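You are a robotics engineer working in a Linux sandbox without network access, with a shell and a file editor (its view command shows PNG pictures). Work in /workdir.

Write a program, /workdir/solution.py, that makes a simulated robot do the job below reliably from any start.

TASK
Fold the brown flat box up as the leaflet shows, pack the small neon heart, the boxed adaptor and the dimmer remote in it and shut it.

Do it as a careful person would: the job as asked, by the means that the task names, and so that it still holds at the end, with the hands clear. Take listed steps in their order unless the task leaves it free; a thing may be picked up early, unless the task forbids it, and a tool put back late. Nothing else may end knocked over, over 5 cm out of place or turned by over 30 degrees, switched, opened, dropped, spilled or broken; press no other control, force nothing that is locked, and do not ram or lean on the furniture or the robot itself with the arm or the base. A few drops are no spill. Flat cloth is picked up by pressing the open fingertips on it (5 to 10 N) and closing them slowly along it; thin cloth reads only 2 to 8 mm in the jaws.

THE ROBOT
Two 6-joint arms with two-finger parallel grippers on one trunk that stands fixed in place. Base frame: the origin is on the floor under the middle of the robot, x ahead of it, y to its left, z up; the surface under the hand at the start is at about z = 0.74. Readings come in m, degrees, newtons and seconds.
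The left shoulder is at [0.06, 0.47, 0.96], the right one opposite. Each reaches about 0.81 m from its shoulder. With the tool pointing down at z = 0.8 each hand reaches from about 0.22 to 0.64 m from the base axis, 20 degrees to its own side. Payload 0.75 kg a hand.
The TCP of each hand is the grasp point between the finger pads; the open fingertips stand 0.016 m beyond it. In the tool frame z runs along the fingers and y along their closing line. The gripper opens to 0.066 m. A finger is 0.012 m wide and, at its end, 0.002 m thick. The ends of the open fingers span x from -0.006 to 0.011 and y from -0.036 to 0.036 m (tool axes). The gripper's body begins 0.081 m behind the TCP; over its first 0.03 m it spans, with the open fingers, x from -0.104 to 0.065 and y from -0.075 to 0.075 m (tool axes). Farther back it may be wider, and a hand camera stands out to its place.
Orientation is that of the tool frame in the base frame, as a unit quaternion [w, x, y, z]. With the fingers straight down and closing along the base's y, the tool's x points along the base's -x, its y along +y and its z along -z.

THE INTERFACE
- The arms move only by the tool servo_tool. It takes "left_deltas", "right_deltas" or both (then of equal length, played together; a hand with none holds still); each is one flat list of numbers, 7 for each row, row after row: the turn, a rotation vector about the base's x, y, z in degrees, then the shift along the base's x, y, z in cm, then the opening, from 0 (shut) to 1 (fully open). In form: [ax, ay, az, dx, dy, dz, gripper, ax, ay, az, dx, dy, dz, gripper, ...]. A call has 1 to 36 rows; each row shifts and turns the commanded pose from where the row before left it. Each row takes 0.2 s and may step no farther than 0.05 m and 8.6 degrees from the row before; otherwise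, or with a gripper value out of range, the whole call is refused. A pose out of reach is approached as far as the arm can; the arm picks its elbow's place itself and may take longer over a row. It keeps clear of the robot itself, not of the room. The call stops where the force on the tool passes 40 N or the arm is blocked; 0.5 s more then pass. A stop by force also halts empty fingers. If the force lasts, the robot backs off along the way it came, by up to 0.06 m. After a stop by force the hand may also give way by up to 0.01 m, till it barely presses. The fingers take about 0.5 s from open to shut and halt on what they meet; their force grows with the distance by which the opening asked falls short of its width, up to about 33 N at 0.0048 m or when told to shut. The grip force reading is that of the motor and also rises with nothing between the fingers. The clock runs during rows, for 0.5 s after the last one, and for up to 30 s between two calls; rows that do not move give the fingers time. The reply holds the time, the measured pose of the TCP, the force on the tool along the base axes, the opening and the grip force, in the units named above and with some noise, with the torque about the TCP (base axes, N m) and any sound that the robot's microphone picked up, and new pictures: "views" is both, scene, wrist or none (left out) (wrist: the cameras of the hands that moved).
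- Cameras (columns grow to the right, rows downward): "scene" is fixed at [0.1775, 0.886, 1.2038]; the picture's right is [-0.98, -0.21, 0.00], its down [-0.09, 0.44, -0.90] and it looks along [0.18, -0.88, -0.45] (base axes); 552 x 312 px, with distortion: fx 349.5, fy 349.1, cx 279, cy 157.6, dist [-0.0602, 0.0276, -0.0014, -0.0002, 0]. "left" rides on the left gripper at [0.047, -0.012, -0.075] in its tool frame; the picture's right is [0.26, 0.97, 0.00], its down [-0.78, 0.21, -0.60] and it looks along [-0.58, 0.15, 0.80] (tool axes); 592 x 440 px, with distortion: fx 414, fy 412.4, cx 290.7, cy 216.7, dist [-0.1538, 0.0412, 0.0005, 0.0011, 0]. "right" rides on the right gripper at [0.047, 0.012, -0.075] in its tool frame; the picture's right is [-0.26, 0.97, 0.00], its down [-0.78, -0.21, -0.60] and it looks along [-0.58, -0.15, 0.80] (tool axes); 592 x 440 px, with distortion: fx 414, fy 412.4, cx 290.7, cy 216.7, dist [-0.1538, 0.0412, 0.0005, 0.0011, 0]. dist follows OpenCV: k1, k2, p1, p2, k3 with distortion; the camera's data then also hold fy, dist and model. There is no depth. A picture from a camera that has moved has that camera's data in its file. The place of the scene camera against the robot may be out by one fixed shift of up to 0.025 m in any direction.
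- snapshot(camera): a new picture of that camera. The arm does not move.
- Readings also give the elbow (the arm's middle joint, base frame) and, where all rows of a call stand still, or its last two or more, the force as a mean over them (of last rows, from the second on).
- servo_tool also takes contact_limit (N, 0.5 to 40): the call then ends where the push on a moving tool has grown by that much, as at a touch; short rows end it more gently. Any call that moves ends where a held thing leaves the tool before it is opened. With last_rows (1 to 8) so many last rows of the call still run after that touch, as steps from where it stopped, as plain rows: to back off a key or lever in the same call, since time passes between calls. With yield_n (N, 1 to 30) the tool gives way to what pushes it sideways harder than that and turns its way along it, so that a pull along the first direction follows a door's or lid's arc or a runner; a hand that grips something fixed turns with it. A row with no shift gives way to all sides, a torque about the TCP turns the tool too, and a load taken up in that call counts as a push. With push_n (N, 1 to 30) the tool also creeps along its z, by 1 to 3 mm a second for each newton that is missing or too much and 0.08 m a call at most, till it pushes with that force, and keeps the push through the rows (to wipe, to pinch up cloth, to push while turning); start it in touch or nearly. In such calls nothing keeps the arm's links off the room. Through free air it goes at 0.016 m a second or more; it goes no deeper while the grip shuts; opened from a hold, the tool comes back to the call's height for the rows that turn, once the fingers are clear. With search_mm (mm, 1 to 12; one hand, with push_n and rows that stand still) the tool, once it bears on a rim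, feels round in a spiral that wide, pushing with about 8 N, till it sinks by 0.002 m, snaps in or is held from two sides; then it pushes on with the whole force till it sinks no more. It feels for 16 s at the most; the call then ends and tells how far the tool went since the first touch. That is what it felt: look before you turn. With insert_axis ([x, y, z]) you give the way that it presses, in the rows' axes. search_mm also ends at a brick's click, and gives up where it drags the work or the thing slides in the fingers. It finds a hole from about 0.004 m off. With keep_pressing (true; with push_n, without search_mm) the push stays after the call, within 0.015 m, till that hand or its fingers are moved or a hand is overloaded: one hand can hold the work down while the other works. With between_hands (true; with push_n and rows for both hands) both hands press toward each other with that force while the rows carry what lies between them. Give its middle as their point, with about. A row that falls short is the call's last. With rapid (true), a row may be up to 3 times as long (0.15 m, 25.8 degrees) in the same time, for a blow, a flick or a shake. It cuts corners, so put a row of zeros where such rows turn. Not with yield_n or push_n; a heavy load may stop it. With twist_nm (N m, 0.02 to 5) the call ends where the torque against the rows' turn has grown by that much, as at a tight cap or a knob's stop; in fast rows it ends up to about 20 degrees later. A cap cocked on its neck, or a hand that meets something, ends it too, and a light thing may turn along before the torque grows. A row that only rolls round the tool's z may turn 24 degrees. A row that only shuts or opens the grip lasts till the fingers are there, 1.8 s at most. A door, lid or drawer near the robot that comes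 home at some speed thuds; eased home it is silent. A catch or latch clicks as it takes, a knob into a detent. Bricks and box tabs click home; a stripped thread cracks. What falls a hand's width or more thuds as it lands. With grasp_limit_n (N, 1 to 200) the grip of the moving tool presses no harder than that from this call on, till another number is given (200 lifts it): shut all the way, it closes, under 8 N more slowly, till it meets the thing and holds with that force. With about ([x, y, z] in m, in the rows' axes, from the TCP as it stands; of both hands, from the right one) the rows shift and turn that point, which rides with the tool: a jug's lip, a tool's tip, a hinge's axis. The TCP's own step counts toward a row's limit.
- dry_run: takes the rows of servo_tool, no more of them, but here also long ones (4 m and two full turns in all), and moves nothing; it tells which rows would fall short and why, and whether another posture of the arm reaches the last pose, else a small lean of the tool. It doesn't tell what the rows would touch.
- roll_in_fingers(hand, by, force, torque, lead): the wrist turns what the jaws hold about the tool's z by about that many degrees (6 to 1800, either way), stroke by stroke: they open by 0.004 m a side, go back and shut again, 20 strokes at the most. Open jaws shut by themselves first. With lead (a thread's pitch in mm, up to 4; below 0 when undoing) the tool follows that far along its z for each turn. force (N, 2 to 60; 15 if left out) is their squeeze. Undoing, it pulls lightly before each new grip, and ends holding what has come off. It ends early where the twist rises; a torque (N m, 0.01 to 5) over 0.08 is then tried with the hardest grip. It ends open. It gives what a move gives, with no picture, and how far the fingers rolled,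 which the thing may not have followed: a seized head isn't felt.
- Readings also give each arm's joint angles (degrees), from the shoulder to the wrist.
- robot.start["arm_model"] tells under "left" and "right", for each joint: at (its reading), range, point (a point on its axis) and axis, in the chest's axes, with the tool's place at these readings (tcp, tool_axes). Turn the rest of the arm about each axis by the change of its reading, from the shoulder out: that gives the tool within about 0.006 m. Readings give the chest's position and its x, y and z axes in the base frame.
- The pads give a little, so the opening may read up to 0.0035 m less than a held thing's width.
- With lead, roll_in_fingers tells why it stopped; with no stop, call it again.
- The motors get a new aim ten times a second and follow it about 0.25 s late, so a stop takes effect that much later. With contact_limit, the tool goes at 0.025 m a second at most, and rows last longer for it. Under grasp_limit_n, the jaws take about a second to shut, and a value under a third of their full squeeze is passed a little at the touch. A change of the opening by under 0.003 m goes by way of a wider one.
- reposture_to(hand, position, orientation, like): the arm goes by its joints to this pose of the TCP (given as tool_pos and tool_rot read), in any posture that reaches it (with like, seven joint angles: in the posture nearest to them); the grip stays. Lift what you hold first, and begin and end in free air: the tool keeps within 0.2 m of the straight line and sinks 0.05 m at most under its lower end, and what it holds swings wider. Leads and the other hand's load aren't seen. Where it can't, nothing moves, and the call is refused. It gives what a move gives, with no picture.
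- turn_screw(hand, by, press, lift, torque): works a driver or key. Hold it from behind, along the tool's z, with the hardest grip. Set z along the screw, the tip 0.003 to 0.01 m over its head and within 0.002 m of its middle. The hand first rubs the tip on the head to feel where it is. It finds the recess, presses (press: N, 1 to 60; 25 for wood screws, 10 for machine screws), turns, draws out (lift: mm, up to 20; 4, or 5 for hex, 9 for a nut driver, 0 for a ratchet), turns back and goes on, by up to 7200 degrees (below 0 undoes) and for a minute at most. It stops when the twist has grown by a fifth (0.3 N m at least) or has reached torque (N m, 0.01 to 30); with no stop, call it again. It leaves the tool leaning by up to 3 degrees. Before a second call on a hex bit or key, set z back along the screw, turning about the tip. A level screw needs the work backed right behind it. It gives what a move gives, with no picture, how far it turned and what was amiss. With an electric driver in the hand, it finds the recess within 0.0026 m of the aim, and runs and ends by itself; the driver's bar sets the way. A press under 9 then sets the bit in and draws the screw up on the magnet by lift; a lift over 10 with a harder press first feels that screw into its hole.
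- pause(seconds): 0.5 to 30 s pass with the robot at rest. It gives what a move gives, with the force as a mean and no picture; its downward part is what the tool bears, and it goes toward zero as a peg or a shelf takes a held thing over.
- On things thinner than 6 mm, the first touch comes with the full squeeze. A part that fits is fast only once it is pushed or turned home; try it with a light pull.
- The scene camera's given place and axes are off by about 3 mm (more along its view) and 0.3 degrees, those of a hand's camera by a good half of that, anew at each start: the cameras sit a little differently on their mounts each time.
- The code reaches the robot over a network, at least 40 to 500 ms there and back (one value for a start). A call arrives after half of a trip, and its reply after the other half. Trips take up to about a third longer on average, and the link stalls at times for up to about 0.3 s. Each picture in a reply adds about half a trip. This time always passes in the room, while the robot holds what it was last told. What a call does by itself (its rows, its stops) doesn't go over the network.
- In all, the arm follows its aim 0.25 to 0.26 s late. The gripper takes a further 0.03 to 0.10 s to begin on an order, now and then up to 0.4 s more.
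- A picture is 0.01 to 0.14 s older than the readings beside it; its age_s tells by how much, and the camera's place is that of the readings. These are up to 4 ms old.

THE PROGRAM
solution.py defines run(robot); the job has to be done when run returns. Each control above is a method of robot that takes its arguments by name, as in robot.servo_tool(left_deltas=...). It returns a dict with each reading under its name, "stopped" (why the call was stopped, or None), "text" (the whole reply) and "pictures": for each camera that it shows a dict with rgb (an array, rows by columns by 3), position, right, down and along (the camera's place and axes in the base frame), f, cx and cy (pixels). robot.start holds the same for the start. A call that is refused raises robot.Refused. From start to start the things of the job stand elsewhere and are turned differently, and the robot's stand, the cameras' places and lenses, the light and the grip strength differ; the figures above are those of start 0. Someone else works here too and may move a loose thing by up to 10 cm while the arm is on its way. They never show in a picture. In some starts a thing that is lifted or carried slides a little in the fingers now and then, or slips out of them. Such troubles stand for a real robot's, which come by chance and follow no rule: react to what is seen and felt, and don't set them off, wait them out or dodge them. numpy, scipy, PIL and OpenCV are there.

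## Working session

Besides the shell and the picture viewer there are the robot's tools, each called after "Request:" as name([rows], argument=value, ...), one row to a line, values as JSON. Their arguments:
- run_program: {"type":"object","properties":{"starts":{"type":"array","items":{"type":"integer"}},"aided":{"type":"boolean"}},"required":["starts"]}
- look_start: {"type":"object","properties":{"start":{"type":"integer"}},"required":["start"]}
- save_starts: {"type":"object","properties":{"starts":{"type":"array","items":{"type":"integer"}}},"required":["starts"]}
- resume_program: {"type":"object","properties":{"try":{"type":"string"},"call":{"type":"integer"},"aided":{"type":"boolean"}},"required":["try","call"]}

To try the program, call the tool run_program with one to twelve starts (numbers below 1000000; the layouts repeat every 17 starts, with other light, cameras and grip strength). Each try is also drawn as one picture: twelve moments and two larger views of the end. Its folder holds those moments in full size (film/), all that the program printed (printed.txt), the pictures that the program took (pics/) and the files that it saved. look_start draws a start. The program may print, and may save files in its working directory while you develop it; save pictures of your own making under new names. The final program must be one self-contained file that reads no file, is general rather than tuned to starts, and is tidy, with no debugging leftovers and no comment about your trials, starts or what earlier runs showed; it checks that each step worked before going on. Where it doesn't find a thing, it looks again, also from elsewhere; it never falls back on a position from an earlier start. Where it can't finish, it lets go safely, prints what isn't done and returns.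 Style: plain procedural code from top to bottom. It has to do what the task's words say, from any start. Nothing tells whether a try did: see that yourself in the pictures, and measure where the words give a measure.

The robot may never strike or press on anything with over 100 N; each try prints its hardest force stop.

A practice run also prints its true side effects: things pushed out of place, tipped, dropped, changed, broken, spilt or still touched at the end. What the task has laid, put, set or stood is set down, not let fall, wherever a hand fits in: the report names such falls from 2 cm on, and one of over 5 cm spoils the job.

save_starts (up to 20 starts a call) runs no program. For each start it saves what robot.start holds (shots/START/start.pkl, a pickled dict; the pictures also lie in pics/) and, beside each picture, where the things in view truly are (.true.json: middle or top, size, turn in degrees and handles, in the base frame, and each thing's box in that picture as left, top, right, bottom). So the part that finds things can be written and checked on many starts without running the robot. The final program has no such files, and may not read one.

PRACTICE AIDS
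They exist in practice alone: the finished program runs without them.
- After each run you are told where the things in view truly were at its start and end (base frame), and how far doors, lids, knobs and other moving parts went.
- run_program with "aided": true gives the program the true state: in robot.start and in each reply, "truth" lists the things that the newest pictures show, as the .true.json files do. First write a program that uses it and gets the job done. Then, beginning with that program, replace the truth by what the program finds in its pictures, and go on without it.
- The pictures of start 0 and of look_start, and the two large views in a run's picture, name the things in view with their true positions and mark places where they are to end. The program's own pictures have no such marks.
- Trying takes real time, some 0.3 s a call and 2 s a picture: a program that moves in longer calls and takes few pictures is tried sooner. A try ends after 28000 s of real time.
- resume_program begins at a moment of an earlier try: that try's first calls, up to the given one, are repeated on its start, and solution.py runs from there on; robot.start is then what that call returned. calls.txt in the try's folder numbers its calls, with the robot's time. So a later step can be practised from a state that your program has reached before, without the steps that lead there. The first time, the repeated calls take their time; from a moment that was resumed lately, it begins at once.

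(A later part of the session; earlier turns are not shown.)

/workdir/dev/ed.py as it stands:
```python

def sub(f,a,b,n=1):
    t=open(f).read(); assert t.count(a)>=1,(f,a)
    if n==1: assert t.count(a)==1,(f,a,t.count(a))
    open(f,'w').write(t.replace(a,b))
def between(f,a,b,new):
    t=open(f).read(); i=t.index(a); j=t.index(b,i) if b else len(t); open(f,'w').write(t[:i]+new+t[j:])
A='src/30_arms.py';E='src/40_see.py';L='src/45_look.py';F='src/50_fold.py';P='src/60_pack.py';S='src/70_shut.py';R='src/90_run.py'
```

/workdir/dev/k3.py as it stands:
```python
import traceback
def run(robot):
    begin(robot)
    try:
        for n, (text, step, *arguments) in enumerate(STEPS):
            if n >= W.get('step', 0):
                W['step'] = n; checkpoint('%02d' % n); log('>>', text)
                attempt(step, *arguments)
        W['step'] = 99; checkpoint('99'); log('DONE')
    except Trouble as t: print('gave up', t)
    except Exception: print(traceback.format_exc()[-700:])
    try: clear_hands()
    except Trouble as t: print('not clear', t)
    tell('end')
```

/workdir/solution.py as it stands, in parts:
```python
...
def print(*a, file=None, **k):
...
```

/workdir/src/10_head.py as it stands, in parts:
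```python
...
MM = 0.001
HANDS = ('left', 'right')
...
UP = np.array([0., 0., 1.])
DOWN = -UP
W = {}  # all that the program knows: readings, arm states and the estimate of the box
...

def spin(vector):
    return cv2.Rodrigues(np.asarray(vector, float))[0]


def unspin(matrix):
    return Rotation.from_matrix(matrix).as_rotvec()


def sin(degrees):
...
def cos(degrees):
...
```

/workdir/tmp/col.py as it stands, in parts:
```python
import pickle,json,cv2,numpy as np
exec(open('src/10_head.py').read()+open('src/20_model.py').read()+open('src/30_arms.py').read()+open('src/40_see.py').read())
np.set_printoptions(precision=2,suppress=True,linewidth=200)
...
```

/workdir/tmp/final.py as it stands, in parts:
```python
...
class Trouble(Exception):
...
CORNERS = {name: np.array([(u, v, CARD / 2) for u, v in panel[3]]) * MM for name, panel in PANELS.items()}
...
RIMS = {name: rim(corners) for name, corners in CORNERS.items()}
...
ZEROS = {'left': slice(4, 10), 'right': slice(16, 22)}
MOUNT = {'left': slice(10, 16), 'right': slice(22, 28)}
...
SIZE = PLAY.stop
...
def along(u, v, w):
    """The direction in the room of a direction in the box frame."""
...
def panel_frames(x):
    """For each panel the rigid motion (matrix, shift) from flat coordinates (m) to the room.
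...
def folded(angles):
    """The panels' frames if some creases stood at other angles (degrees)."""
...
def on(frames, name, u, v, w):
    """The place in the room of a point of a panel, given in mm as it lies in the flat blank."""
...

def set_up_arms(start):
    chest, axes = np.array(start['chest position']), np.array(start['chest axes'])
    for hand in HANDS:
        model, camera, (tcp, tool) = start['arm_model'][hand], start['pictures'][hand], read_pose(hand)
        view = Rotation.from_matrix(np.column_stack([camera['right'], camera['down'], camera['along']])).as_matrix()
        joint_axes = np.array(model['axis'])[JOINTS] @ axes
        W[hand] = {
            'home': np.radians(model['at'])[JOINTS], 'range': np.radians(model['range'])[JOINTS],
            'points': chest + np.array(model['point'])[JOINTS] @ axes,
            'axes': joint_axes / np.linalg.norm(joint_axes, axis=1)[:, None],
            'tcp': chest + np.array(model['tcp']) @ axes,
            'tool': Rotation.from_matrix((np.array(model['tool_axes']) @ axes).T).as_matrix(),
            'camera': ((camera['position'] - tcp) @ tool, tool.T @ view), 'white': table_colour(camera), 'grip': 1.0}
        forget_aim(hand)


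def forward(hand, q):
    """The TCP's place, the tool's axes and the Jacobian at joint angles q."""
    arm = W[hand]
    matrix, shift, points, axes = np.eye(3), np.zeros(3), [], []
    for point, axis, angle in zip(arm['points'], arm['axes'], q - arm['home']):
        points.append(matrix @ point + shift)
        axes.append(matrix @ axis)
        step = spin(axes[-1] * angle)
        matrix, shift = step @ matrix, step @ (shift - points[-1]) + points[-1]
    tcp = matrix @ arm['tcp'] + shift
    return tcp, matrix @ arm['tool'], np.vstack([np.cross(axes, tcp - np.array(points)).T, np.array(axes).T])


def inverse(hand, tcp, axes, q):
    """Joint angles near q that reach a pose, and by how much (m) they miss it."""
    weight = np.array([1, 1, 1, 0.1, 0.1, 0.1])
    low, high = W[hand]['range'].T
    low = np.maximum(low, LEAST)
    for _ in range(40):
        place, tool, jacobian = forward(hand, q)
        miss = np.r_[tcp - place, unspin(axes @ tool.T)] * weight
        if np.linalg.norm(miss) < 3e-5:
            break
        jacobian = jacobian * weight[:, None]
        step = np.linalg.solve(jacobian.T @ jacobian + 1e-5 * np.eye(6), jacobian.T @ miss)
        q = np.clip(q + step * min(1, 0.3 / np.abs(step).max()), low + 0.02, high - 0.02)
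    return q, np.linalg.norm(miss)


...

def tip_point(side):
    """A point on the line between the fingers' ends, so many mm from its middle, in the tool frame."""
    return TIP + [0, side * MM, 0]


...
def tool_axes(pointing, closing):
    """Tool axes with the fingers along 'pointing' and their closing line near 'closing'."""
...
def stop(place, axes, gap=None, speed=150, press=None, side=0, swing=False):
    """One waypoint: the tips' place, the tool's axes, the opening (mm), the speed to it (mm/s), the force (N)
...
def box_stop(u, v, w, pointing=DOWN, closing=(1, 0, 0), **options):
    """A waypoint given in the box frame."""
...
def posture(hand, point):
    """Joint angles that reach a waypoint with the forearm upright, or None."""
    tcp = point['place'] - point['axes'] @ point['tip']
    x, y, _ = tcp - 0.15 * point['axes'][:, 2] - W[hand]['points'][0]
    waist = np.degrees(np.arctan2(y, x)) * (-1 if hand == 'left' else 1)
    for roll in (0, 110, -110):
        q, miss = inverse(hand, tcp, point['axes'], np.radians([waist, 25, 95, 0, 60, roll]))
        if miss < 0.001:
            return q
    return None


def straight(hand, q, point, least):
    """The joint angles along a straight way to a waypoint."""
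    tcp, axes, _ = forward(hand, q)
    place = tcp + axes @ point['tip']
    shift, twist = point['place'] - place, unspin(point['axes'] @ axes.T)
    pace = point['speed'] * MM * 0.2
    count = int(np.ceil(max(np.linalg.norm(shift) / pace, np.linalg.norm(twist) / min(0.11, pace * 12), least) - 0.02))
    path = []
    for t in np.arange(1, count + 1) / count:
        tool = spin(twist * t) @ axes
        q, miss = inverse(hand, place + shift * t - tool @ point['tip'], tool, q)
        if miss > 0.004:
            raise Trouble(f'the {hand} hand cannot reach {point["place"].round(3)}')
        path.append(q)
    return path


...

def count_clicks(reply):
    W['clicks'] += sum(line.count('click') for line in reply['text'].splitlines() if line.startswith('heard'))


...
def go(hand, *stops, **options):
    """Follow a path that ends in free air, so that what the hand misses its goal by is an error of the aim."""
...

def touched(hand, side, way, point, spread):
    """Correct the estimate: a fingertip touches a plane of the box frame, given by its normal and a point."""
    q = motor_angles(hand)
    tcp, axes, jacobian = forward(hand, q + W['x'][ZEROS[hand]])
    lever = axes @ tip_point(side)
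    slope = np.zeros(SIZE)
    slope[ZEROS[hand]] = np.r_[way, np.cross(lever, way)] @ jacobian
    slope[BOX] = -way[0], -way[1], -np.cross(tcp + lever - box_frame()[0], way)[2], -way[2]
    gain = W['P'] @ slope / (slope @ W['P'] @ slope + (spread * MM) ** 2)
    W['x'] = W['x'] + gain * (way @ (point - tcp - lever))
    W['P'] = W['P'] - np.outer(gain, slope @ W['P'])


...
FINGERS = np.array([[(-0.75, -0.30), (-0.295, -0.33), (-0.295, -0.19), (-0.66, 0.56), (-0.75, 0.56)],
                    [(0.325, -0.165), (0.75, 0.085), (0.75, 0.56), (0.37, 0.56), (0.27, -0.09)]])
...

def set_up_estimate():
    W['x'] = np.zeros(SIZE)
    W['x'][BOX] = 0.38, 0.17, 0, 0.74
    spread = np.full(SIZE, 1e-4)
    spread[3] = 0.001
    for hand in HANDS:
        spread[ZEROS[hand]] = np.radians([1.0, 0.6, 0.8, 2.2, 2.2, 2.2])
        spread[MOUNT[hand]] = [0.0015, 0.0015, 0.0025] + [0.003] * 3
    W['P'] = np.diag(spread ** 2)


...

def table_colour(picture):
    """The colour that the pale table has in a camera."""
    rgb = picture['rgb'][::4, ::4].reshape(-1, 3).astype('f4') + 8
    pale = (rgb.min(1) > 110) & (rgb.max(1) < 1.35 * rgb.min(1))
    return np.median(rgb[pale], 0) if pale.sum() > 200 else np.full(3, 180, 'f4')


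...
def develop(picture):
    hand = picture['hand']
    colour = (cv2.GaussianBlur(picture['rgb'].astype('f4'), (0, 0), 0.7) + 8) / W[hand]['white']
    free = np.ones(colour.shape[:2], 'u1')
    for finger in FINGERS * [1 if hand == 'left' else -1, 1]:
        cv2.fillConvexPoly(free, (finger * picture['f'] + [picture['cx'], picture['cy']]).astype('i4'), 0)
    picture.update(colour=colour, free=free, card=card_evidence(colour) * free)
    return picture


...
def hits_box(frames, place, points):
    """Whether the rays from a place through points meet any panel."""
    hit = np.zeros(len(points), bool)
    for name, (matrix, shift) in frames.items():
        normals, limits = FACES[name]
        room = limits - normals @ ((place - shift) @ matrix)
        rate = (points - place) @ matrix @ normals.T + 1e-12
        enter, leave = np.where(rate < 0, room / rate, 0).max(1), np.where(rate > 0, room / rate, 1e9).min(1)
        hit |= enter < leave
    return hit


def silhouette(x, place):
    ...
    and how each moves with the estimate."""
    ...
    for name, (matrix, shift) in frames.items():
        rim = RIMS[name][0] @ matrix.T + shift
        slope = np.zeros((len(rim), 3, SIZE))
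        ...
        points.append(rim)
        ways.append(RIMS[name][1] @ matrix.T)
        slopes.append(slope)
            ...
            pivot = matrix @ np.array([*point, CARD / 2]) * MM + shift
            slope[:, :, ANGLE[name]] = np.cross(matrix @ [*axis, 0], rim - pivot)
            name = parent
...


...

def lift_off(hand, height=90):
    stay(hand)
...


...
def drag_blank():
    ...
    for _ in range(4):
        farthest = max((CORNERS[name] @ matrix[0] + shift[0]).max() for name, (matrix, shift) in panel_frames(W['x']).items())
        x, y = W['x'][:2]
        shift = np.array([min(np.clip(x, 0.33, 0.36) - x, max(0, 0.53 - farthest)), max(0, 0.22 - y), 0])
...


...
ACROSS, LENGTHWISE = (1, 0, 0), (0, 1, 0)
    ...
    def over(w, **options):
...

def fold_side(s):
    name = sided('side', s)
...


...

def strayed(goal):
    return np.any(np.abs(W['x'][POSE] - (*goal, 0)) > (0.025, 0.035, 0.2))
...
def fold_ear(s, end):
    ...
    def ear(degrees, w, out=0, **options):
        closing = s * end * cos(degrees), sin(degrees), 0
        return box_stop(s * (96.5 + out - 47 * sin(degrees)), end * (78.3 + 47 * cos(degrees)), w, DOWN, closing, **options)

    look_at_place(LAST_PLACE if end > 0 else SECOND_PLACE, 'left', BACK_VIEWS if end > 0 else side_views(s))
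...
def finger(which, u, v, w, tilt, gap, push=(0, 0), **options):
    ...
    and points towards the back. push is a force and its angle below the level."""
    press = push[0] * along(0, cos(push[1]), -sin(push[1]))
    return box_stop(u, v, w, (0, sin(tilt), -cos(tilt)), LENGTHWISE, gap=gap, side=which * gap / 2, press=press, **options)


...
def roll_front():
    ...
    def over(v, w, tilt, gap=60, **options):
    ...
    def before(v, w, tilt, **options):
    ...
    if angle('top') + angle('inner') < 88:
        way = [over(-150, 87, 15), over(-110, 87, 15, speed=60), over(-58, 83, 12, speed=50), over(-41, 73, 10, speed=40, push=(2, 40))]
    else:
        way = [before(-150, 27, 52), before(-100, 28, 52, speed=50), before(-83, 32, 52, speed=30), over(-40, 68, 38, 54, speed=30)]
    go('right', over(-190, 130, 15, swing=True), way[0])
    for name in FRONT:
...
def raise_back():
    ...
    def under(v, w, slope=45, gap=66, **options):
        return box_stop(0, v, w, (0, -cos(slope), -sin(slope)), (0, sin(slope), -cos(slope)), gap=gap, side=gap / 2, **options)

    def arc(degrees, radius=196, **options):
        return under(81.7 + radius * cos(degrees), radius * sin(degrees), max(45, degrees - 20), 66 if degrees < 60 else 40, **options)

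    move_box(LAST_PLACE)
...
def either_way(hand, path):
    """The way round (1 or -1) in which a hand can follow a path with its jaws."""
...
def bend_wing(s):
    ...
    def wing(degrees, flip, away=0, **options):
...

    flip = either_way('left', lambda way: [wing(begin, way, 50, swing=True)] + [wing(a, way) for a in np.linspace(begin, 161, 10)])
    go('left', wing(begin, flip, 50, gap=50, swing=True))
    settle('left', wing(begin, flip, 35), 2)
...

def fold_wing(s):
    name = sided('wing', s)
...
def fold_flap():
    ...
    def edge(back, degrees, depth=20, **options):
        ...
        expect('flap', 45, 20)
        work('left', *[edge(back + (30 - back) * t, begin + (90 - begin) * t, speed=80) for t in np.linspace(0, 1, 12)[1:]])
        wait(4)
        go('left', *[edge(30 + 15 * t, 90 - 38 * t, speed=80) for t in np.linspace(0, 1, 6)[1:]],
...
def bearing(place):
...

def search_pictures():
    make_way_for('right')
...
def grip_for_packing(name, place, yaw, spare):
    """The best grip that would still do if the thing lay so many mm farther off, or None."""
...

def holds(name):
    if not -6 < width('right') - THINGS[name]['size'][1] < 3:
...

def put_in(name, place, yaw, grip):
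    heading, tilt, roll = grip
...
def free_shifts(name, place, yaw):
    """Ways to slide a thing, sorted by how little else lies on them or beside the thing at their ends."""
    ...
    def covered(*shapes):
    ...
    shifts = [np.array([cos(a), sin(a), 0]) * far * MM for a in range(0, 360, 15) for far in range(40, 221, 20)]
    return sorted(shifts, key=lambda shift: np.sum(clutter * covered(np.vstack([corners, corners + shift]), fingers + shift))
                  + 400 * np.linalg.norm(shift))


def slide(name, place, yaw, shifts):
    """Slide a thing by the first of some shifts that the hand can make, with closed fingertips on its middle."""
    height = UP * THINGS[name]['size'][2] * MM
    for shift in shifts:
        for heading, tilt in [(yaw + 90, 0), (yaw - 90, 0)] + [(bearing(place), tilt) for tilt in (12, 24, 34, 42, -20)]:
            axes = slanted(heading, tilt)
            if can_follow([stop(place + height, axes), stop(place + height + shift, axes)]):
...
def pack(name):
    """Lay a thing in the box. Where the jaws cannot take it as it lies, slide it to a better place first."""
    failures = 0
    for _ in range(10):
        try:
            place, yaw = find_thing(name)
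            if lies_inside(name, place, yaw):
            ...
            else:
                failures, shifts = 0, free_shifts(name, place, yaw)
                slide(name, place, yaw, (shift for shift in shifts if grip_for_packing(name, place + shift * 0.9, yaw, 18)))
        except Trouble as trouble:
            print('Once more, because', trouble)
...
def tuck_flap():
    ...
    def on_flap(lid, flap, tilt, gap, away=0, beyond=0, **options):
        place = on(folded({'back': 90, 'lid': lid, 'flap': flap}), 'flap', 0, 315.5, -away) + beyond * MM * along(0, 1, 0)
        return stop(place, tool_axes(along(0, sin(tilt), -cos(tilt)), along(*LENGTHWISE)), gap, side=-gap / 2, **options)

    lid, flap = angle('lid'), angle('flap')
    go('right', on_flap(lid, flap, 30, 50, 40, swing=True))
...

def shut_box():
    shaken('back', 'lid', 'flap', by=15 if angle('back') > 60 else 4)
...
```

```bash
cd /workdir; python3 - <<'E'
import sys; sys.path.insert(0,'dev')
from ed import *
sub(L,"""        farthest = max((CORNERS[name] @ matrix[0] + shift[0]).max() for name, (matrix, shift) in panel_frames(W['x']).items())
""","""        frames = panel_frames(W['x'])
        farthest = max((CORNERS[name] @ matrix[0] + origin[0]).max() for name, (matrix, origin) in frames.items())
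""")
sub(F,"""        closing = s * end * cos(degrees), sin(degrees), 0
        return box_stop(s * (96.5 + out - 47 * sin(degrees)), end * (78.3 + 47 * cos(degrees)), w, DOWN, closing, **options)
""","""        u, v = s * (96.5 + out - 47 * sin(degrees)), end * (78.3 + 47 * cos(degrees))
        return box_stop(u, v, w, DOWN, (s * end * cos(degrees), sin(degrees), 0), **options)
""")
sub(F,"""    press = push[0] * along(0, cos(push[1]), -sin(push[1]))
    return box_stop(u, v, w, (0, sin(tilt), -cos(tilt)), LENGTHWISE, gap=gap, side=which * gap / 2, press=press, **options)
""","""    pointing, press = (0, sin(tilt), -cos(tilt)), push[0] * along(0, cos(push[1]), -sin(push[1]))
    return box_stop(u, v, w, pointing, LENGTHWISE, gap=gap, side=which * gap / 2, press=press, **options)
""")
sub(F,"over(-58, 83, 12, speed=50), over(-41","over(-58, 83, 12, speed=50),\n               over(-41")
sub(F,"before(-83, 32, 52, speed=30), over(-40","before(-83, 32, 52, speed=30),\n               over(-40")
sub(F,"""        return box_stop(0, v, w, (0, -cos(slope), -sin(slope)), (0, sin(slope), -cos(slope)), gap=gap, side=gap / 2, **options)
""","""        pointing, closing = (0, -cos(slope), -sin(slope)), (0, sin(slope), -cos(slope))
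        return box_stop(0, v, w, pointing, closing, gap=gap, side=gap / 2, **options)
""")
sub(F,"""        return under(81.7 + radius * cos(degrees), radius * sin(degrees), max(45, degrees - 20), 66 if degrees < 60 else 40, **options)
""","""        slope, gap = max(45, degrees - 20), 66 if degrees < 60 else 40
        return under(81.7 + radius * cos(degrees), radius * sin(degrees), slope, gap, **options)
""")
sub(F,"""    flip = either_way('left', lambda way: [wing(begin, way, 50, swing=True)] + [wing(a, way) for a in np.linspace(begin, 161, 10)])
""","""    flip = either_way('left', lambda way: [wing(begin, way, 50, swing=True),
                                           *[wing(a, way) for a in np.linspace(begin, 161, 10)]])
""")
sub(F,"""begin + (90 - begin) * t, speed=80) for t in np.linspace(0, 1, 12)[1:]])""","""begin + (90 - begin) * t, speed=80)
                       for t in np.linspace(0, 1, 12)[1:]])""")
sub(P,"""    return sorted(shifts, key=lambda shift: np.sum(clutter * covered(np.vstack([corners, corners + shift]), fingers + shift))
                  + 400 * np.linalg.norm(shift))
""","""    costs = [np.sum(clutter * covered(np.vstack([corners, corners + shift]), fingers + shift))
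             + 400 * np.linalg.norm(shift) for shift in shifts]
    return [shifts[i] for i in np.argsort(costs, kind='stable')]
""")
sub(P,"""    for shift in shifts:
        for heading, tilt in [(yaw + 90, 0), (yaw - 90, 0)] + [(bearing(place), tilt) for tilt in (12, 24, 34, 42, -20)]:
""","""    poses = [(yaw + 90, 0), (yaw - 90, 0)] + [(bearing(place), tilt) for tilt in (12, 24, 34, 42, -20)]
    for shift in shifts:
        for heading, tilt in poses:
""")
sub(P,"""                failures, shifts = 0, free_shifts(name, place, yaw)
                slide(name, place, yaw, (shift for shift in shifts if grip_for_packing(name, place + shift * 0.9, yaw, 18)))
""","""                failures = 0
                slide(name, place, yaw, (shift for shift in free_shifts(name, place, yaw)
                                         if grip_for_packing(name, place + shift * 0.9, yaw, 18)))
""")
sub(S,"""        place = on(folded({'back': 90, 'lid': lid, 'flap': flap}), 'flap', 0, 315.5, -away) + beyond * MM * along(0, 1, 0)
        return stop(place, tool_axes(along(0, sin(tilt), -cos(tilt)), along(*LENGTHWISE)), gap, side=-gap / 2, **options)
""","""        place = on(folded({'back': 90, 'lid': lid, 'flap': flap}), 'flap', 0, 315.5, -away)
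        axes = tool_axes(along(0, sin(tilt), -cos(tilt)), along(*LENGTHWISE))
        return stop(place + beyond * MM * along(*LENGTHWISE), axes, gap, side=-gap / 2, **options)
""")
# names that shadowed functions
sub(E,"""        enter, leave = np.where(rate < 0, room / rate, 0).max(1), np.where(rate > 0, room / rate, 1e9).min(1)
        hit |= enter < leave
""","""        hit |= np.where(rate < 0, room / rate, 0).max(1) < np.where(rate > 0, room / rate, 1e9).min(1)
""")
between(E,"        rim = RIMS[name][0]","        ways.append(RIMS","""        edge = RIMS[name][0] @ matrix.T + shift
        slope = np.zeros((len(edge), 3, SIZE))
        slope[:, :, [0, 1, 3]] = np.eye(3)
        slope[:, :, 2] = np.cross(UP, edge - frames['floor'][1])
        points.append(edge)
""")
sub(E,"np.cross(matrix @ [*axis, 0], rim - pivot)","np.cross(matrix @ [*axis, 0], edge - pivot)")
between(E,"    spread = np.full(SIZE, 1e-4)","def table_colour",'''    errors = np.full(SIZE, 1e-4)
    errors[3] = 0.001
    for hand in HANDS:
        errors[ZEROS[hand]] = np.radians([1.0, 0.6, 0.8, 2.2, 2.2, 2.2])
        errors[MOUNT[hand]] = [0.0015, 0.0015, 0.0025] + [0.003] * 3
    W['P'] = np.diag(errors ** 2)


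def doubt(index, by):
    """Widen the estimate's spread of some values, as after a thing was touched."""
    index = np.arange(SIZE)[index]
    W['P'][index, index] += np.square(by)


''')
sub(E,"""    for finger in FINGERS * [1 if hand == 'left' else -1, 1]:
        cv2.fillConvexPoly(free, (finger * picture""","""    for corners in FINGERS * [1 if hand == 'left' else -1, 1]:
        cv2.fillConvexPoly(free, (corners * picture""")
sub(A,"for point, axis, angle in zip(arm['points'], arm['axes'], q - arm['home']):","for point, axis, change in zip(arm['points'], arm['axes'], q - arm['home']):")
sub(A,"spin(axes[-1] * angle)","spin(axes[-1] * change)")
t=open(A).read()
i=t.index('def inverse'); j=t.index('def tip_point')
t=t[:i]+t[i:j].replace('they miss it','they MISS it').replace('miss','error').replace('MISS','miss')+t[j:]
t=t.replace("q, miss = inverse","q, error = inverse").replace("if miss < 0.001","if error < 0.001").replace("if miss > 0.004","if error > 0.004")
t=t.replace("def touched(hand, side, way, point, spread):","def touched(hand, side, way, point, noise):").replace("(spread * MM) ** 2","(noise * MM) ** 2")
open(A,'w').write(t)
# docstrings
def doc(f,head,text):
    sub(f,head+'\n',head+'\n    """'+text+'"""\n')
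M='src/20_model.py'; H='src/10_head.py'
doc(H,"def spin(vector):","The matrix of a rotation vector.")
doc(H,"def unspin(matrix):","The rotation vector of a matrix.")
doc(A,"def set_up_arms(start):","Take each arm's geometry and its camera's place from the first readings.")
doc(A,"def count_clicks(reply):","Keep count of the clicks heard; only the front wall's tabs click.")
doc(E,"def set_up_estimate():","Begin the estimate (x) and its covariance (P); find_blank then searches the table for the box.")
doc(L,"def lift_off(hand, height=90):","Take the fingertips straight up from what they press on.")
doc(F,"def fold_side(s):","Stand up the side s: lift it bit by bit till it can be pinched, then bend it past upright.")
doc(F,"def strayed(goal):","Whether the box stands too far from a place to be worked on there.")
doc(F,"def fold_wing(s):","Bend a wing of the lid till it rests upright; any less and it would land on the side's top edge.")
doc(P,"def search_pictures():","Pictures of the table from one place after another.")
doc(P,"def holds(name):","Make sure by the jaws' opening that a thing is between them.")
doc(P,"def put_in(name, place, yaw, grip):","Pick a thing up and lay it in the box; if it does not come down there, take it back to the table.")
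doc(S,"def shut_box():","Bring the lid down with its wings and flap inside, and make sure that it stays down when let go.")
E
python3 dev/final.py tmp/final.py; python3 -m pyflakes tmp/final.py 2>&1 | head; sed -n '/^def inverse/,/^def tip_point/p' tmp/final.py; python3 dev/build.py dev/k3.py
```

```text
long lines []
1780 lines
python3.13: No module named pyflakes
def inverse(hand, tcp, axes, q):
    """Joint angles near q that reach a pose, and by how much (m) they miss it."""
    weight = np.array([1, 1, 1, 0.1, 0.1, 0.1])
    low, high = W[hand]['range'].T
    low = np.maximum(low, LEAST)
    for _ in range(40):
        place, tool, jacobian = forward(hand, q)
        error = np.r_[tcp - place, unspin(axes @ tool.T)] * weight
        if np.linalg.norm(error) < 3e-5:
            break
        jacobian = jacobian * weight[:, None]
        step = np.linalg.solve(jacobian.T @ jacobian + 1e-5 * np.eye(6), jacobian.T @ error)
        q = np.clip(q + step * min(1, 0.3 / np.abs(step).max()), low + 0.02, high - 0.02)
    return q, np.linalg.norm(error)


def motor_angles(hand):
    """The joint readings, refined with the finer reading of the tool's pose."""
    q = np.radians(W['reading'][hand + '_joint angles'])[JOINTS]
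    place, tool, jacobian = forward(hand, q)
    tcp, axes = read_pose(hand)
    weight = np.array([1, 1, 1, 0.1, 0.1, 0.1])
    jacobian = jacobian * weight[:, None]
    error = np.r_[tcp - place, unspin(axes @ tool.T)] * weight
    return q + np.linalg.solve(jacobian.T @ jacobian + 3e-3 * np.eye(6), jacobian.T @ error)


def tip_point(side):
```

```bash
cd /workdir; cat >> dev/final.py <<'E'
import builtins, symtable
top = symtable.symtable(text, 's', 'exec'); known = {s.get_name() for s in top.get_symbols() if s.is_assigned() or s.is_imported()} | set(dir(builtins))
def walk(t):
    for s in t.get_symbols():
        if s.is_global() and s.get_name() not in known: print('undefined', s.get_name(), t.get_name())
    for c in t.get_children(): walk(c)
walk(top)
E
python3 dev/final.py tmp/final.py; cp -r src tmp/src_082
```

```text
long lines []
1780 lines
```

Request:
run_program(starts=[51,53,54,57,59,64,65,56,61,55,67,62], aided=false)

```text
start 51: the program ran to its end; ended at 1022 s after 465 calls; force stops 0; side effects: none; picture: runs/082_start51/film.png
truly, at the start (base frame, m): brown flat box middle [0.301, 0.099, 0.741], turned -6.0 degrees; small neon heart middle [0.487, -0.179, 0.749], turned 52.0 degrees; brown flat box inside top [0.301, 0.1, 0.743], turned -6.0 degrees; boxed adaptor middle [0.354, -0.214, 0.752], turned -86.0 degrees; dimmer remote middle [0.282, -0.181, 0.748], turned -111.0 degrees; brown flat box front wall middle [0.288, -0.009, 0.741], turned to -0.0 degrees (shut 90.0, open 0.0); brown flat box wall top middle [0.285, -0.039, 0.741], turned to -0.0 degrees (shut 90.0, open 0.0); brown flat box inner wall middle [0.282, -0.068, 0.741], turned to -0.0 degrees (shut 90.0, open 0.0); slotted deck middle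 [0.425, -0.4, 0.773], turned -90.0 degrees; brown flat box left side middle [0.178, 0.112, 0.741], turned to 0.0 degrees (shut 90.0, open 0.0); brown flat box right side middle [0.423, 0.085, 0.741], turned to 0.0 degrees (shut 90.0, open 0.0); brown flat box right front ear middle [0.411, -0.022, 0.741], turned to -0.0 degrees (shut 90.0, open 0.0); deck rest middle [0.425, -0.4, 0.75], turned -90.0 degrees; brown flat box back wall middle [0.313, 0.206, 0.741], turned to -0.0 degrees (shut 90.0, open 0.0); pink light bar middle [0.29, -0.405, 0.749], turned -90.0 degrees; green light bar middle [0.245, -0.405, 0.749], turned -90.0 degrees
truly, at the end (base frame, m): brown flat box middle [0.349, 0.072, 0.741], turned -2.0 degrees; boxed adaptor middle [0.389, 0.075, 0.755], turned -92.0 degrees; slotted deck middle [0.425, -0.4, 0.773], turned -90.0 degrees; pink light bar middle [0.29, -0.405, 0.749], turned -90.0 degrees; deck rest middle [0.425, -0.4, 0.75], turned -90.0 degrees; green light bar middle [0.245, -0.405, 0.749], turned -90.0 degrees; brown flat box wall top middle [0.347, -0.006, 0.794], turned to 91.6 degrees (shut 90.0, open 0.0); blue light bar middle [0.2, -0.405, 0.749], turned -90.0 degrees; brown flat box inner wall middle [0.347, -0.003, 0.768], turned to 87.8 degrees (shut 90.0, open 0.0); brown flat box lid flap middle [0.347, 0.002, 0.767], turned to 85.6 degrees (shut 90.0, open 0.0); brown flat box right front ear middle [0.414, -0.008, 0.768], turned to 89.6 degrees (shut 90.0, open 0.0); brown flat box back wall middle [0.352, 0.155, 0.768], turned to 88.0 degrees (shut 90.0, open 0.0); brown flat box left back ear middle [0.284, 0.153, 0.768], turned to 89.5 degrees (shut 90.0, open 0.0); brown flat box right back ear middle [0.419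, 0.148, 0.768], turned to 89.5 degrees (shut 90.0, open 0.0); brown flat box lid middle [0.349, 0.079, 0.792], turned to 94.0 degrees (shut 90.0, open 0.0); thumb nut middle [0.21, -0.535, 0.747], turned 90.0 degrees
truly, parts that move: brown flat box front wall turns from 90 (shut) to 0 (open) degrees: -0 at the start, -1.5 to 91.3 on the way, 89.5 at the end; brown flat box wall top turns from 90 (shut) to 0 (open) degrees: -0 at the start, -0.1 to 97.2 on the way, 91.6 at the end; brown flat box inner wall turns from 90 (shut) to 0 (open) degrees: -0 at the start, -0.1 to 109.7 on the way, 87.8 at the end; brown flat box left side turns from 90 (shut) to 0 (open) degrees: 0 at the start, 0 to 142.3 on the way, 89.5 at the end; brown flat box right side turns from 90 (shut) to 0 (open) degrees: 0 at the start, 0 to 141.2 on the way, 89.5 at the end; brown flat box right front ear turns from 90 (shut) to 0 (open) degrees: -0 at the start, -10.6 to 148.1 on the way, 89.6 at the end; brown flat box back wall turns from 90 (shut) to 0 (open) degrees: -0 at the start, -1.7 to 90.5 on the way, 88 at the end; brown flat box right back ear turns from 90 (shut) to 0 (open) degrees: 0 at the start, -10.8 to 149.2 on the way, 89.5 at the end

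start 53: the program ran to its end; ended at 1022 s after 544 calls; force stops 0; side effects: none; picture: runs/082_start53/film.png
truly, at the start (base frame, m): brown flat box middle [0.364, 0.197, 0.741], turned -3.0 degrees; small neon heart middle [0.527, -0.152, 0.749], turned 12.0 degrees; brown flat box inside top [0.364, 0.198, 0.743], turned -3.0 degrees; boxed adaptor middle [0.331, -0.116, 0.752], turned -41.0 degrees; dimmer remote middle [0.365, -0.249, 0.748], turned -12.0 degrees; brown flat box front wall middle [0.358, 0.089, 0.741], turned to -0.0 degrees (shut 90.0, open 0.0); brown flat box wall top middle [0.356, 0.059, 0.741], turned to -0.0 degrees (shut 90.0, open 0.0); brown flat box left front ear middle [0.235, 0.096, 0.741], turned to -0.0 degrees (shut 90.0, open 0.0); brown flat box inner wall middle [0.354, 0.029, 0.741], turned to -0.0 degrees (shut 90.0, open 0.0); brown flat box left side middle [0.241, 0.204, 0.741], turned to 0.0 degrees (shut 90.0, open 0.0); brown flat box right front ear middle [0.481, 0.083, 0.741], turned to -0.0 degrees (shut 90.0, open 0.0); brown flat box right side middle [0.487, 0.19, 0.741], turned to 0.0 degrees (shut 90.0, open 0.0); brown flat box back wall middle [0.37, 0.305, 0.741], turned to -0.0 degrees (shut 90.0, open 0.0); brown flat box left back ear middle [0.247, 0.311, 0.741], turned to 0.0 degrees (shut 90.0, open 0.0); pink light bar middle [0.34, -0.355, 0.749], turned -90.0 degrees; green light bar middle [0.295, -0.355, 0.749], turned -90.0 degrees
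truly, at the end (base frame, m): brown flat box middle [0.348, 0.078, 0.741], turned 0.0 degrees; boxed adaptor middle [0.388, 0.084, 0.755], turned -91.0 degrees; pink light bar middle [0.34, -0.355, 0.749], turned -90.0 degrees; green light bar middle [0.295, -0.355, 0.749], turned -90.0 degrees; blue light bar middle [0.25, -0.355, 0.749], turned -90.0 degrees; slotted deck middle [0.492, -0.379, 0.773], turned -85.0 degrees; brown flat box wall top middle [0.348, 0.0, 0.794], turned to 91.7 degrees (shut 90.0, open 0.0); deck rest middle [0.492, -0.379, 0.75], turned -85.0 degrees; brown flat box back wall middle [0.348, 0.161, 0.768], turned to 87.6 degrees (shut 90.0, open 0.0); brown flat box inner wall middle [0.348, 0.003, 0.768], turned to 87.5 degrees (shut 90.0, open 0.0); brown flat box lid flap middle [0.348, 0.008, 0.772], turned to 87.1 degrees (shut 90.0, open 0.0); brown flat box left back ear middle [0.28, 0.156, 0.768], turned to 89.5 degrees (shut 90.0, open 0.0); brown flat box right front ear middle [0.416, 0.0, 0.768], turned to 89.6 degrees (shut 90.0, open 0.0); thumb nut middle [0.26, -0.485, 0.747], turned 90.0 degrees; brown flat box right back ear middle [0.415, 0.157, 0.768], turned to 89.5 degrees (shut 90.0, open 0.0); brown flat box lid middle [0.348, 0.085, 0.794], turned to 92.6 degrees (shut 90.0, open 0.0)
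truly, parts that move: brown flat box front wall turns from 90 (shut) to 0 (open) degrees: -0 at the start, -2.1 to 91.4 on the way, 89.5 at the end; brown flat box wall top turns from 90 (shut) to 0 (open) degrees: -0 at the start, -0.1 to 97.4 on the way, 91.7 at the end; brown flat box left front ear turns from 90 (shut) to 0 (open) degrees: -0 at the start, -13.9 to 148.8 on the way, 89.6 at the end; brown flat box inner wall turns from 90 (shut) to 0 (open) degrees: -0 at the start, -0 to 108.6 on the way, 87.5 at the end; brown flat box left side turns from 90 (shut) to 0 (open) degrees: 0 at the start, 0 to 142.8 on the way, 89.6 at the end; brown flat box right front ear turns from 90 (shut) to 0 (open) degrees: -0 at the start, -11.3 to 147.5 on the way, 89.6 at the end; brown flat box right side turns from 90 (shut) to 0 (open) degrees: 0 at the start, 0 to 141.6 on the way, 89.4 at the end; brown flat box back wall turns from 90 (shut) to 0 (open) degrees: -0 at the start, -1.7 to 90.5 on the way, 87.6 at the end
Once more, because the neon heart is not in the hand
Once more, because the neon heart is not in the hand

start 54: the program ran to its end; ended at 1022 s after 474 calls; force stops 0; side effects: none; picture: runs/082_start54/film.png
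truly, at the start (base frame, m): brown flat box middle [0.364, 0.103, 0.741], turned 31.0 degrees; small neon heart middle [0.592, -0.263, 0.749], turned -46.0 degrees; brown flat box inside top [0.363, 0.105, 0.743], turned 31.0 degrees; boxed adaptor middle [0.431, -0.272, 0.752], turned 109.0 degrees; dimmer remote middle [0.315, -0.225, 0.748], turned -43.0 degrees; brown flat box left side middle [0.258, 0.041, 0.741], turned to 0.0 degrees (shut 90.0, open 0.0); brown flat box back wall middle [0.308, 0.197, 0.741], turned to -0.0 degrees (shut 90.0, open 0.0); brown flat box front wall middle [0.419, 0.01, 0.741], turned to -0.0 degrees (shut 90.0, open 0.0); brown flat box left back ear middle [0.203, 0.133, 0.741], turned to 0.0 degrees (shut 90.0, open 0.0); brown flat box right side middle [0.47, 0.166, 0.741], turned to 0.0 degrees (shut 90.0, open 0.0); brown flat box wall top middle [0.434, -0.015, 0.741], turned to -0.0 degrees (shut 90.0, open 0.0); brown flat box left front ear middle [0.313, -0.052, 0.741], turned to -0.0 degrees (shut 90.0, open 0.0); brown flat box right back ear middle [0.415, 0.259, 0.741], turned to 0.0 degrees (shut 90.0, open 0.0); brown flat box inner wall middle [0.449, -0.041, 0.741], turned to -0.0 degrees (shut 90.0, open 0.0); brown flat box right front ear middle [0.524, 0.074, 0.741], turned to -0.0 degrees (shut 90.0, open 0.0); brown flat box lid middle [0.256, 0.285, 0.741], turned to -0.0 degrees (shut 90.0, open 0.0)
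truly, at the end (base frame, m): brown flat box middle [0.353, 0.06, 0.741], turned 2.0 degrees; small neon heart middle [0.324, 0.099, 0.752], turned 92.0 degrees; boxed adaptor middle [0.395, 0.065, 0.755], turned 91.0 degrees; brown flat box wall top middle [0.356, -0.018, 0.794], turned to 90.5 degrees (shut 90.0, open 0.0); brown flat box front wall middle [0.356, -0.022, 0.768], turned to 89.5 degrees (shut 90.0, open 0.0); pink light bar middle [0.34, -0.455, 0.749], turned -90.0 degrees; green light bar middle [0.295, -0.455, 0.749], turned -90.0 degrees; brown flat box inner wall middle [0.356, -0.015, 0.768], turned to 88.7 degrees (shut 90.0, open 0.0); brown flat box lid flap middle [0.356, -0.01, 0.771], turned to 87.0 degrees (shut 90.0, open 0.0); blue light bar middle [0.25, -0.455, 0.749], turned -90.0 degrees; brown flat box right front ear middle [0.423, -0.016, 0.768], turned to 89.6 degrees (shut 90.0, open 0.0); slotted deck middle [0.475, -0.45, 0.773], turned -90.0 degrees; deck rest middle [0.475, -0.45, 0.75], turned -90.0 degrees; brown flat box back wall middle [0.35, 0.143, 0.768], turned to 87.6 degrees (shut 90.0, open 0.0); brown flat box left back ear middle [0.284, 0.136, 0.768], turned to 89.5 degrees (shut 90.0, open 0.0); brown flat box right back ear middle [0.418, 0.141, 0.768], turned to 89.5 degrees (shut 90.0, open 0.0)
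truly, parts that move: brown flat box left side turns from 90 (shut) to 0 (open) degrees: 0 at the start, 0 to 142.6 on the way, 90.4 at the end; brown flat box back wall turns from 90 (shut) to 0 (open) degrees: -0 at the start, -1.7 to 90.5 on the way, 87.6 at the end; brown flat box front wall turns from 90 (shut) to 0 (open) degrees: -0 at the start, -1.7 to 90.9 on the way, 89.5 at the end; brown flat box left back ear turns from 90 (shut) to 0 (open) degrees: 0 at the start, -13.7 to 148.7 on the way, 89.5 at the end; brown flat box right side turns from 90 (shut) to 0 (open) degrees: 0 at the start, 0 to 141 on the way, 89.4 at the end; brown flat box wall top turns from 90 (shut) to 0 (open) degrees: -0 at the start, -0.1 to 97.6 on the way, 90.5 at the end; brown flat box left front ear turns from 90 (shut) to 0 (open) degrees: -0 at the start, -13.5 to 148.7 on the way, 89.6 at the end; brown flat box right back ear turns from 90 (shut) to 0 (open) degrees: 0 at the start, -10.2 to 150.7 on the way, 89.5 at the end
Once more, because the dimmer remote is not where it was

start 57: the program ran to its end; ended at 1068 s after 471 calls; force stops 0; side effects: none; picture: runs/082_start57/film.png
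truly, at the start (base frame, m): brown flat box middle [0.419, 0.157, 0.741], turned -4.0 degrees; small neon heart middle [0.468, -0.098, 0.749], turned -173.0 degrees; brown flat box inside top [0.419, 0.158, 0.743], turned -4.0 degrees; boxed adaptor middle [0.531, -0.216, 0.752], turned -120.0 degrees; dimmer remote middle [0.413, -0.185, 0.748], turned 8.0 degrees; brown flat box left front ear middle [0.289, 0.057, 0.741], turned to -0.0 degrees (shut 90.0, open 0.0); brown flat box left side middle [0.296, 0.165, 0.741], turned to 0.0 degrees (shut 90.0, open 0.0); brown flat box front wall middle [0.412, 0.049, 0.741], turned to -0.0 degrees (shut 90.0, open 0.0); brown flat box wall top middle [0.41, 0.019, 0.741], turned to -0.0 degrees (shut 90.0, open 0.0); brown flat box inner wall middle [0.408, -0.011, 0.741], turned to -0.0 degrees (shut 90.0, open 0.0); brown flat box left back ear middle [0.303, 0.272, 0.741], turned to 0.0 degrees (shut 90.0, open 0.0); brown flat box back wall middle [0.426, 0.265, 0.741], turned to -0.0 degrees (shut 90.0, open 0.0); brown flat box right front ear middle [0.535, 0.041, 0.741], turned to -0.0 degrees (shut 90.0, open 0.0); brown flat box right side middle [0.542, 0.149, 0.741], turned to 0.0 degrees (shut 90.0, open 0.0); slotted deck middle [0.475, -0.4, 0.773], turned -90.0 degrees; brown flat box right back ear middle [0.549, 0.256, 0.741], turned to 0.0 degrees (shut 90.0, open 0.0)
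truly, at the end (base frame, m): brown flat box middle [0.358, 0.055, 0.741], turned 0.0 degrees; small neon heart middle [0.323, 0.093, 0.752], turned -90.0 degrees; boxed adaptor middle [0.399, 0.061, 0.755], turned -91.0 degrees; pink light bar middle [0.34, -0.405, 0.749], turned -90.0 degrees; green light bar middle [0.295, -0.405, 0.749], turned -90.0 degrees; blue light bar middle [0.25, -0.405, 0.749], turned -90.0 degrees; brown flat box wall top middle [0.358, -0.023, 0.794], turned to 90.8 degrees (shut 90.0, open 0.0); slotted deck middle [0.475, -0.4, 0.773], turned -90.0 degrees; deck rest middle [0.475, -0.4, 0.75], turned -90.0 degrees; brown flat box front wall middle [0.358, -0.027, 0.768], turned to 89.5 degrees (shut 90.0, open 0.0); brown flat box inner wall middle [0.358, -0.019, 0.768], turned to 88.4 degrees (shut 90.0, open 0.0); brown flat box lid flap middle [0.358, -0.015, 0.77], turned to 86.6 degrees (shut 90.0, open 0.0); brown flat box right front ear middle [0.425, -0.023, 0.768], turned to 89.6 degrees (shut 90.0, open 0.0); brown flat box back wall middle [0.357, 0.138, 0.768], turned to 87.7 degrees (shut 90.0, open 0.0); brown flat box left back ear middle [0.29, 0.134, 0.768], turned to 89.5 degrees (shut 90.0, open 0.0); brown flat box right back ear middle [0.425, 0.134, 0.768], turned to 89.5 degrees (shut 90.0, open 0.0)
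truly, parts that move: brown flat box left front ear turns from 90 (shut) to 0 (open) degrees: -0 at the start, -11.9 to 148.6 on the way, 89.6 at the end; brown flat box left side turns from 90 (shut) to 0 (open) degrees: 0 at the start, 0 to 141.8 on the way, 89.7 at the end; brown flat box front wall turns from 90 (shut) to 0 (open) degrees: -0 at the start, -1.3 to 91.5 on the way, 89.5 at the end; brown flat box wall top turns from 90 (shut) to 0 (open) degrees: -0 at the start, -0.3 to 97.5 on the way, 90.8 at the end; brown flat box inner wall turns from 90 (shut) to 0 (open) degrees: -0 at the start, -0 to 109.5 on the way, 88.4 at the end; brown flat box left back ear turns from 90 (shut) to 0 (open) degrees: 0 at the start, -12.1 to 148.6 on the way, 89.5 at the end; brown flat box back wall turns from 90 (shut) to 0 (open) degrees: -0 at the start, -1.9 to 90.5 on the way, 87.7 at the end; brown flat box right front ear turns from 90 (shut) to 0 (open) degrees: -0 at the start, -9.8 to 148.5 on the way, 89.6 at the end

start 59: the program ran to its end; ended at 1054 s after 513 calls; force stops 0; side effects: none; picture: runs/082_start59/film.png
truly, at the start (base frame, m): brown flat box middle [0.447, 0.089, 0.741], turned -9.0 degrees; small neon heart middle [0.593, -0.135, 0.749], turned 107.0 degrees; brown flat box inside top [0.447, 0.09, 0.743], turned -9.0 degrees; boxed adaptor middle [0.465, -0.164, 0.752], turned 96.0 degrees; dimmer remote middle [0.383, -0.236, 0.748], turned 70.0 degrees; brown flat box inner wall middle [0.419, -0.077, 0.741], turned to -0.0 degrees (shut 90.0, open 0.0); brown flat box left side middle [0.325, 0.109, 0.741], turned to 0.0 degrees (shut 90.0, open 0.0); brown flat box wall top middle [0.424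, -0.048, 0.741], turned to -0.0 degrees (shut 90.0, open 0.0); brown flat box left back ear middle [0.343, 0.215, 0.741], turned to 0.0 degrees (shut 90.0, open 0.0); brown flat box left front ear middle [0.308, 0.003, 0.741], turned to -0.0 degrees (shut 90.0, open 0.0); brown flat box front wall middle [0.429, -0.018, 0.741], turned to -0.0 degrees (shut 90.0, open 0.0); brown flat box back wall middle [0.465, 0.195, 0.741], turned to -0.0 degrees (shut 90.0, open 0.0); green light bar middle [0.345, -0.405, 0.749], turned -90.0 degrees; pink light bar middle [0.39, -0.405, 0.749], turned -90.0 degrees; blue light bar middle [0.3, -0.405, 0.749], turned -90.0 degrees; brown flat box right front ear middle [0.551, -0.038, 0.741], turned to -0.0 degrees (shut 90.0, open 0.0)
truly, at the end (base frame, m): brown flat box middle [0.35, 0.071, 0.741], turned 2.0 degrees; small neon heart middle [0.317, 0.109, 0.752], turned 92.0 degrees; boxed adaptor middle [0.392, 0.079, 0.755], turned 92.0 degrees; green light bar middle [0.345, -0.405, 0.749], turned -90.0 degrees; blue light bar middle [0.3, -0.405, 0.749], turned -90.0 degrees; pink light bar middle [0.39, -0.405, 0.749], turned -90.0 degrees; brown flat box wall top middle [0.352, -0.008, 0.795], turned to 90.3 degrees (shut 90.0, open 0.0); brown flat box front wall middle [0.352, -0.011, 0.768], turned to 89.5 degrees (shut 90.0, open 0.0); slotted deck middle [0.525, -0.4, 0.773], turned -90.0 degrees; brown flat box inner wall middle [0.352, -0.004, 0.768], turned to 88.9 degrees (shut 90.0, open 0.0); brown flat box lid flap middle [0.352, 0.0, 0.771], turned to 86.9 degrees (shut 90.0, open 0.0); deck rest middle [0.525, -0.4, 0.75], turned -90.0 degrees; brown flat box back wall middle [0.348, 0.153, 0.768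], turned to 87.6 degrees (shut 90.0, open 0.0); brown flat box right front ear middle [0.42, -0.006, 0.768], turned to 89.6 degrees (shut 90.0, open 0.0); brown flat box left back ear middle [0.28, 0.147, 0.768], turned to 89.5 degrees (shut 90.0, open 0.0); brown flat box right back ear middle [0.415, 0.151, 0.768], turned to 89.5 degrees (shut 90.0, open 0.0)
truly, parts that move: brown flat box inner wall turns from 90 (shut) to 0 (open) degrees: -0 at the start, -0 to 109.6 on the way, 88.9 at the end; brown flat box left side turns from 90 (shut) to 0 (open) degrees: 0 at the start, 0 to 142.9 on the way, 89.4 at the end; brown flat box wall top turns from 90 (shut) to 0 (open) degrees: -0 at the start, -0.1 to 98.2 on the way, 90.3 at the end; brown flat box left back ear turns from 90 (shut) to 0 (open) degrees: 0 at the start, -14.3 to 149.1 on the way, 89.5 at the end; brown flat box left front ear turns from 90 (shut) to 0 (open) degrees: -0 at the start, -14.1 to 148.9 on the way, 89.6 at the end; brown flat box front wall turns from 90 (shut) to 0 (open) degrees: -0 at the start, -3.4 to 91.3 on the way, 89.5 at the end; brown flat box back wall turns from 90 (shut) to 0 (open) degrees: -0 at the start, -1.6 to 90.5 on the way, 87.6 at the end; brown flat box right front ear turns from 90 (shut) to 0 (open) degrees: -0 at the start, -6.8 to 148.5 on the way, 89.6 at the end
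Once more, because the boxed adaptor is not in the hand

start 64: the program ran to its end; ended at 955 s after 454 calls; force stops 0; side effects: none; picture: runs/082_start64/film.png
truly, at the start (base frame, m): brown flat box middle [0.342, 0.163, 0.741], turned 30.0 degrees; small neon heart middle [0.461, -0.099, 0.749], turned 152.0 degrees; brown flat box inside top [0.341, 0.165, 0.743], turned 30.0 degrees; boxed adaptor middle [0.319, -0.18, 0.752], turned 162.0 degrees; dimmer remote middle [0.351, -0.082, 0.748], turned 113.0 degrees; brown flat box right side middle [0.449, 0.225, 0.741], turned to 0.0 degrees (shut 90.0, open 0.0); brown flat box front wall middle [0.397, 0.07, 0.741], turned to -0.0 degrees (shut 90.0, open 0.0); brown flat box back wall middle [0.288, 0.257, 0.741], turned to -0.0 degrees (shut 90.0, open 0.0); brown flat box right front ear middle [0.503, 0.133, 0.741], turned to -0.0 degrees (shut 90.0, open 0.0); brown flat box wall top middle [0.412, 0.044, 0.741], turned to -0.0 degrees (shut 90.0, open 0.0); brown flat box right back ear middle [0.394, 0.318, 0.741], turned to 0.0 degrees (shut 90.0, open 0.0); slotted deck middle [0.475, -0.35, 0.773], turned -90.0 degrees; pink light bar middle [0.34, -0.355, 0.749], turned -90.0 degrees; brown flat box left side middle [0.236, 0.101, 0.741], turned to 0.0 degrees (shut 90.0, open 0.0); brown flat box inner wall middle [0.427, 0.019, 0.741], turned to -0.0 degrees (shut 90.0, open 0.0); brown flat box left front ear middle [0.29, 0.008, 0.741], turned to -0.0 degrees (shut 90.0, open 0.0)
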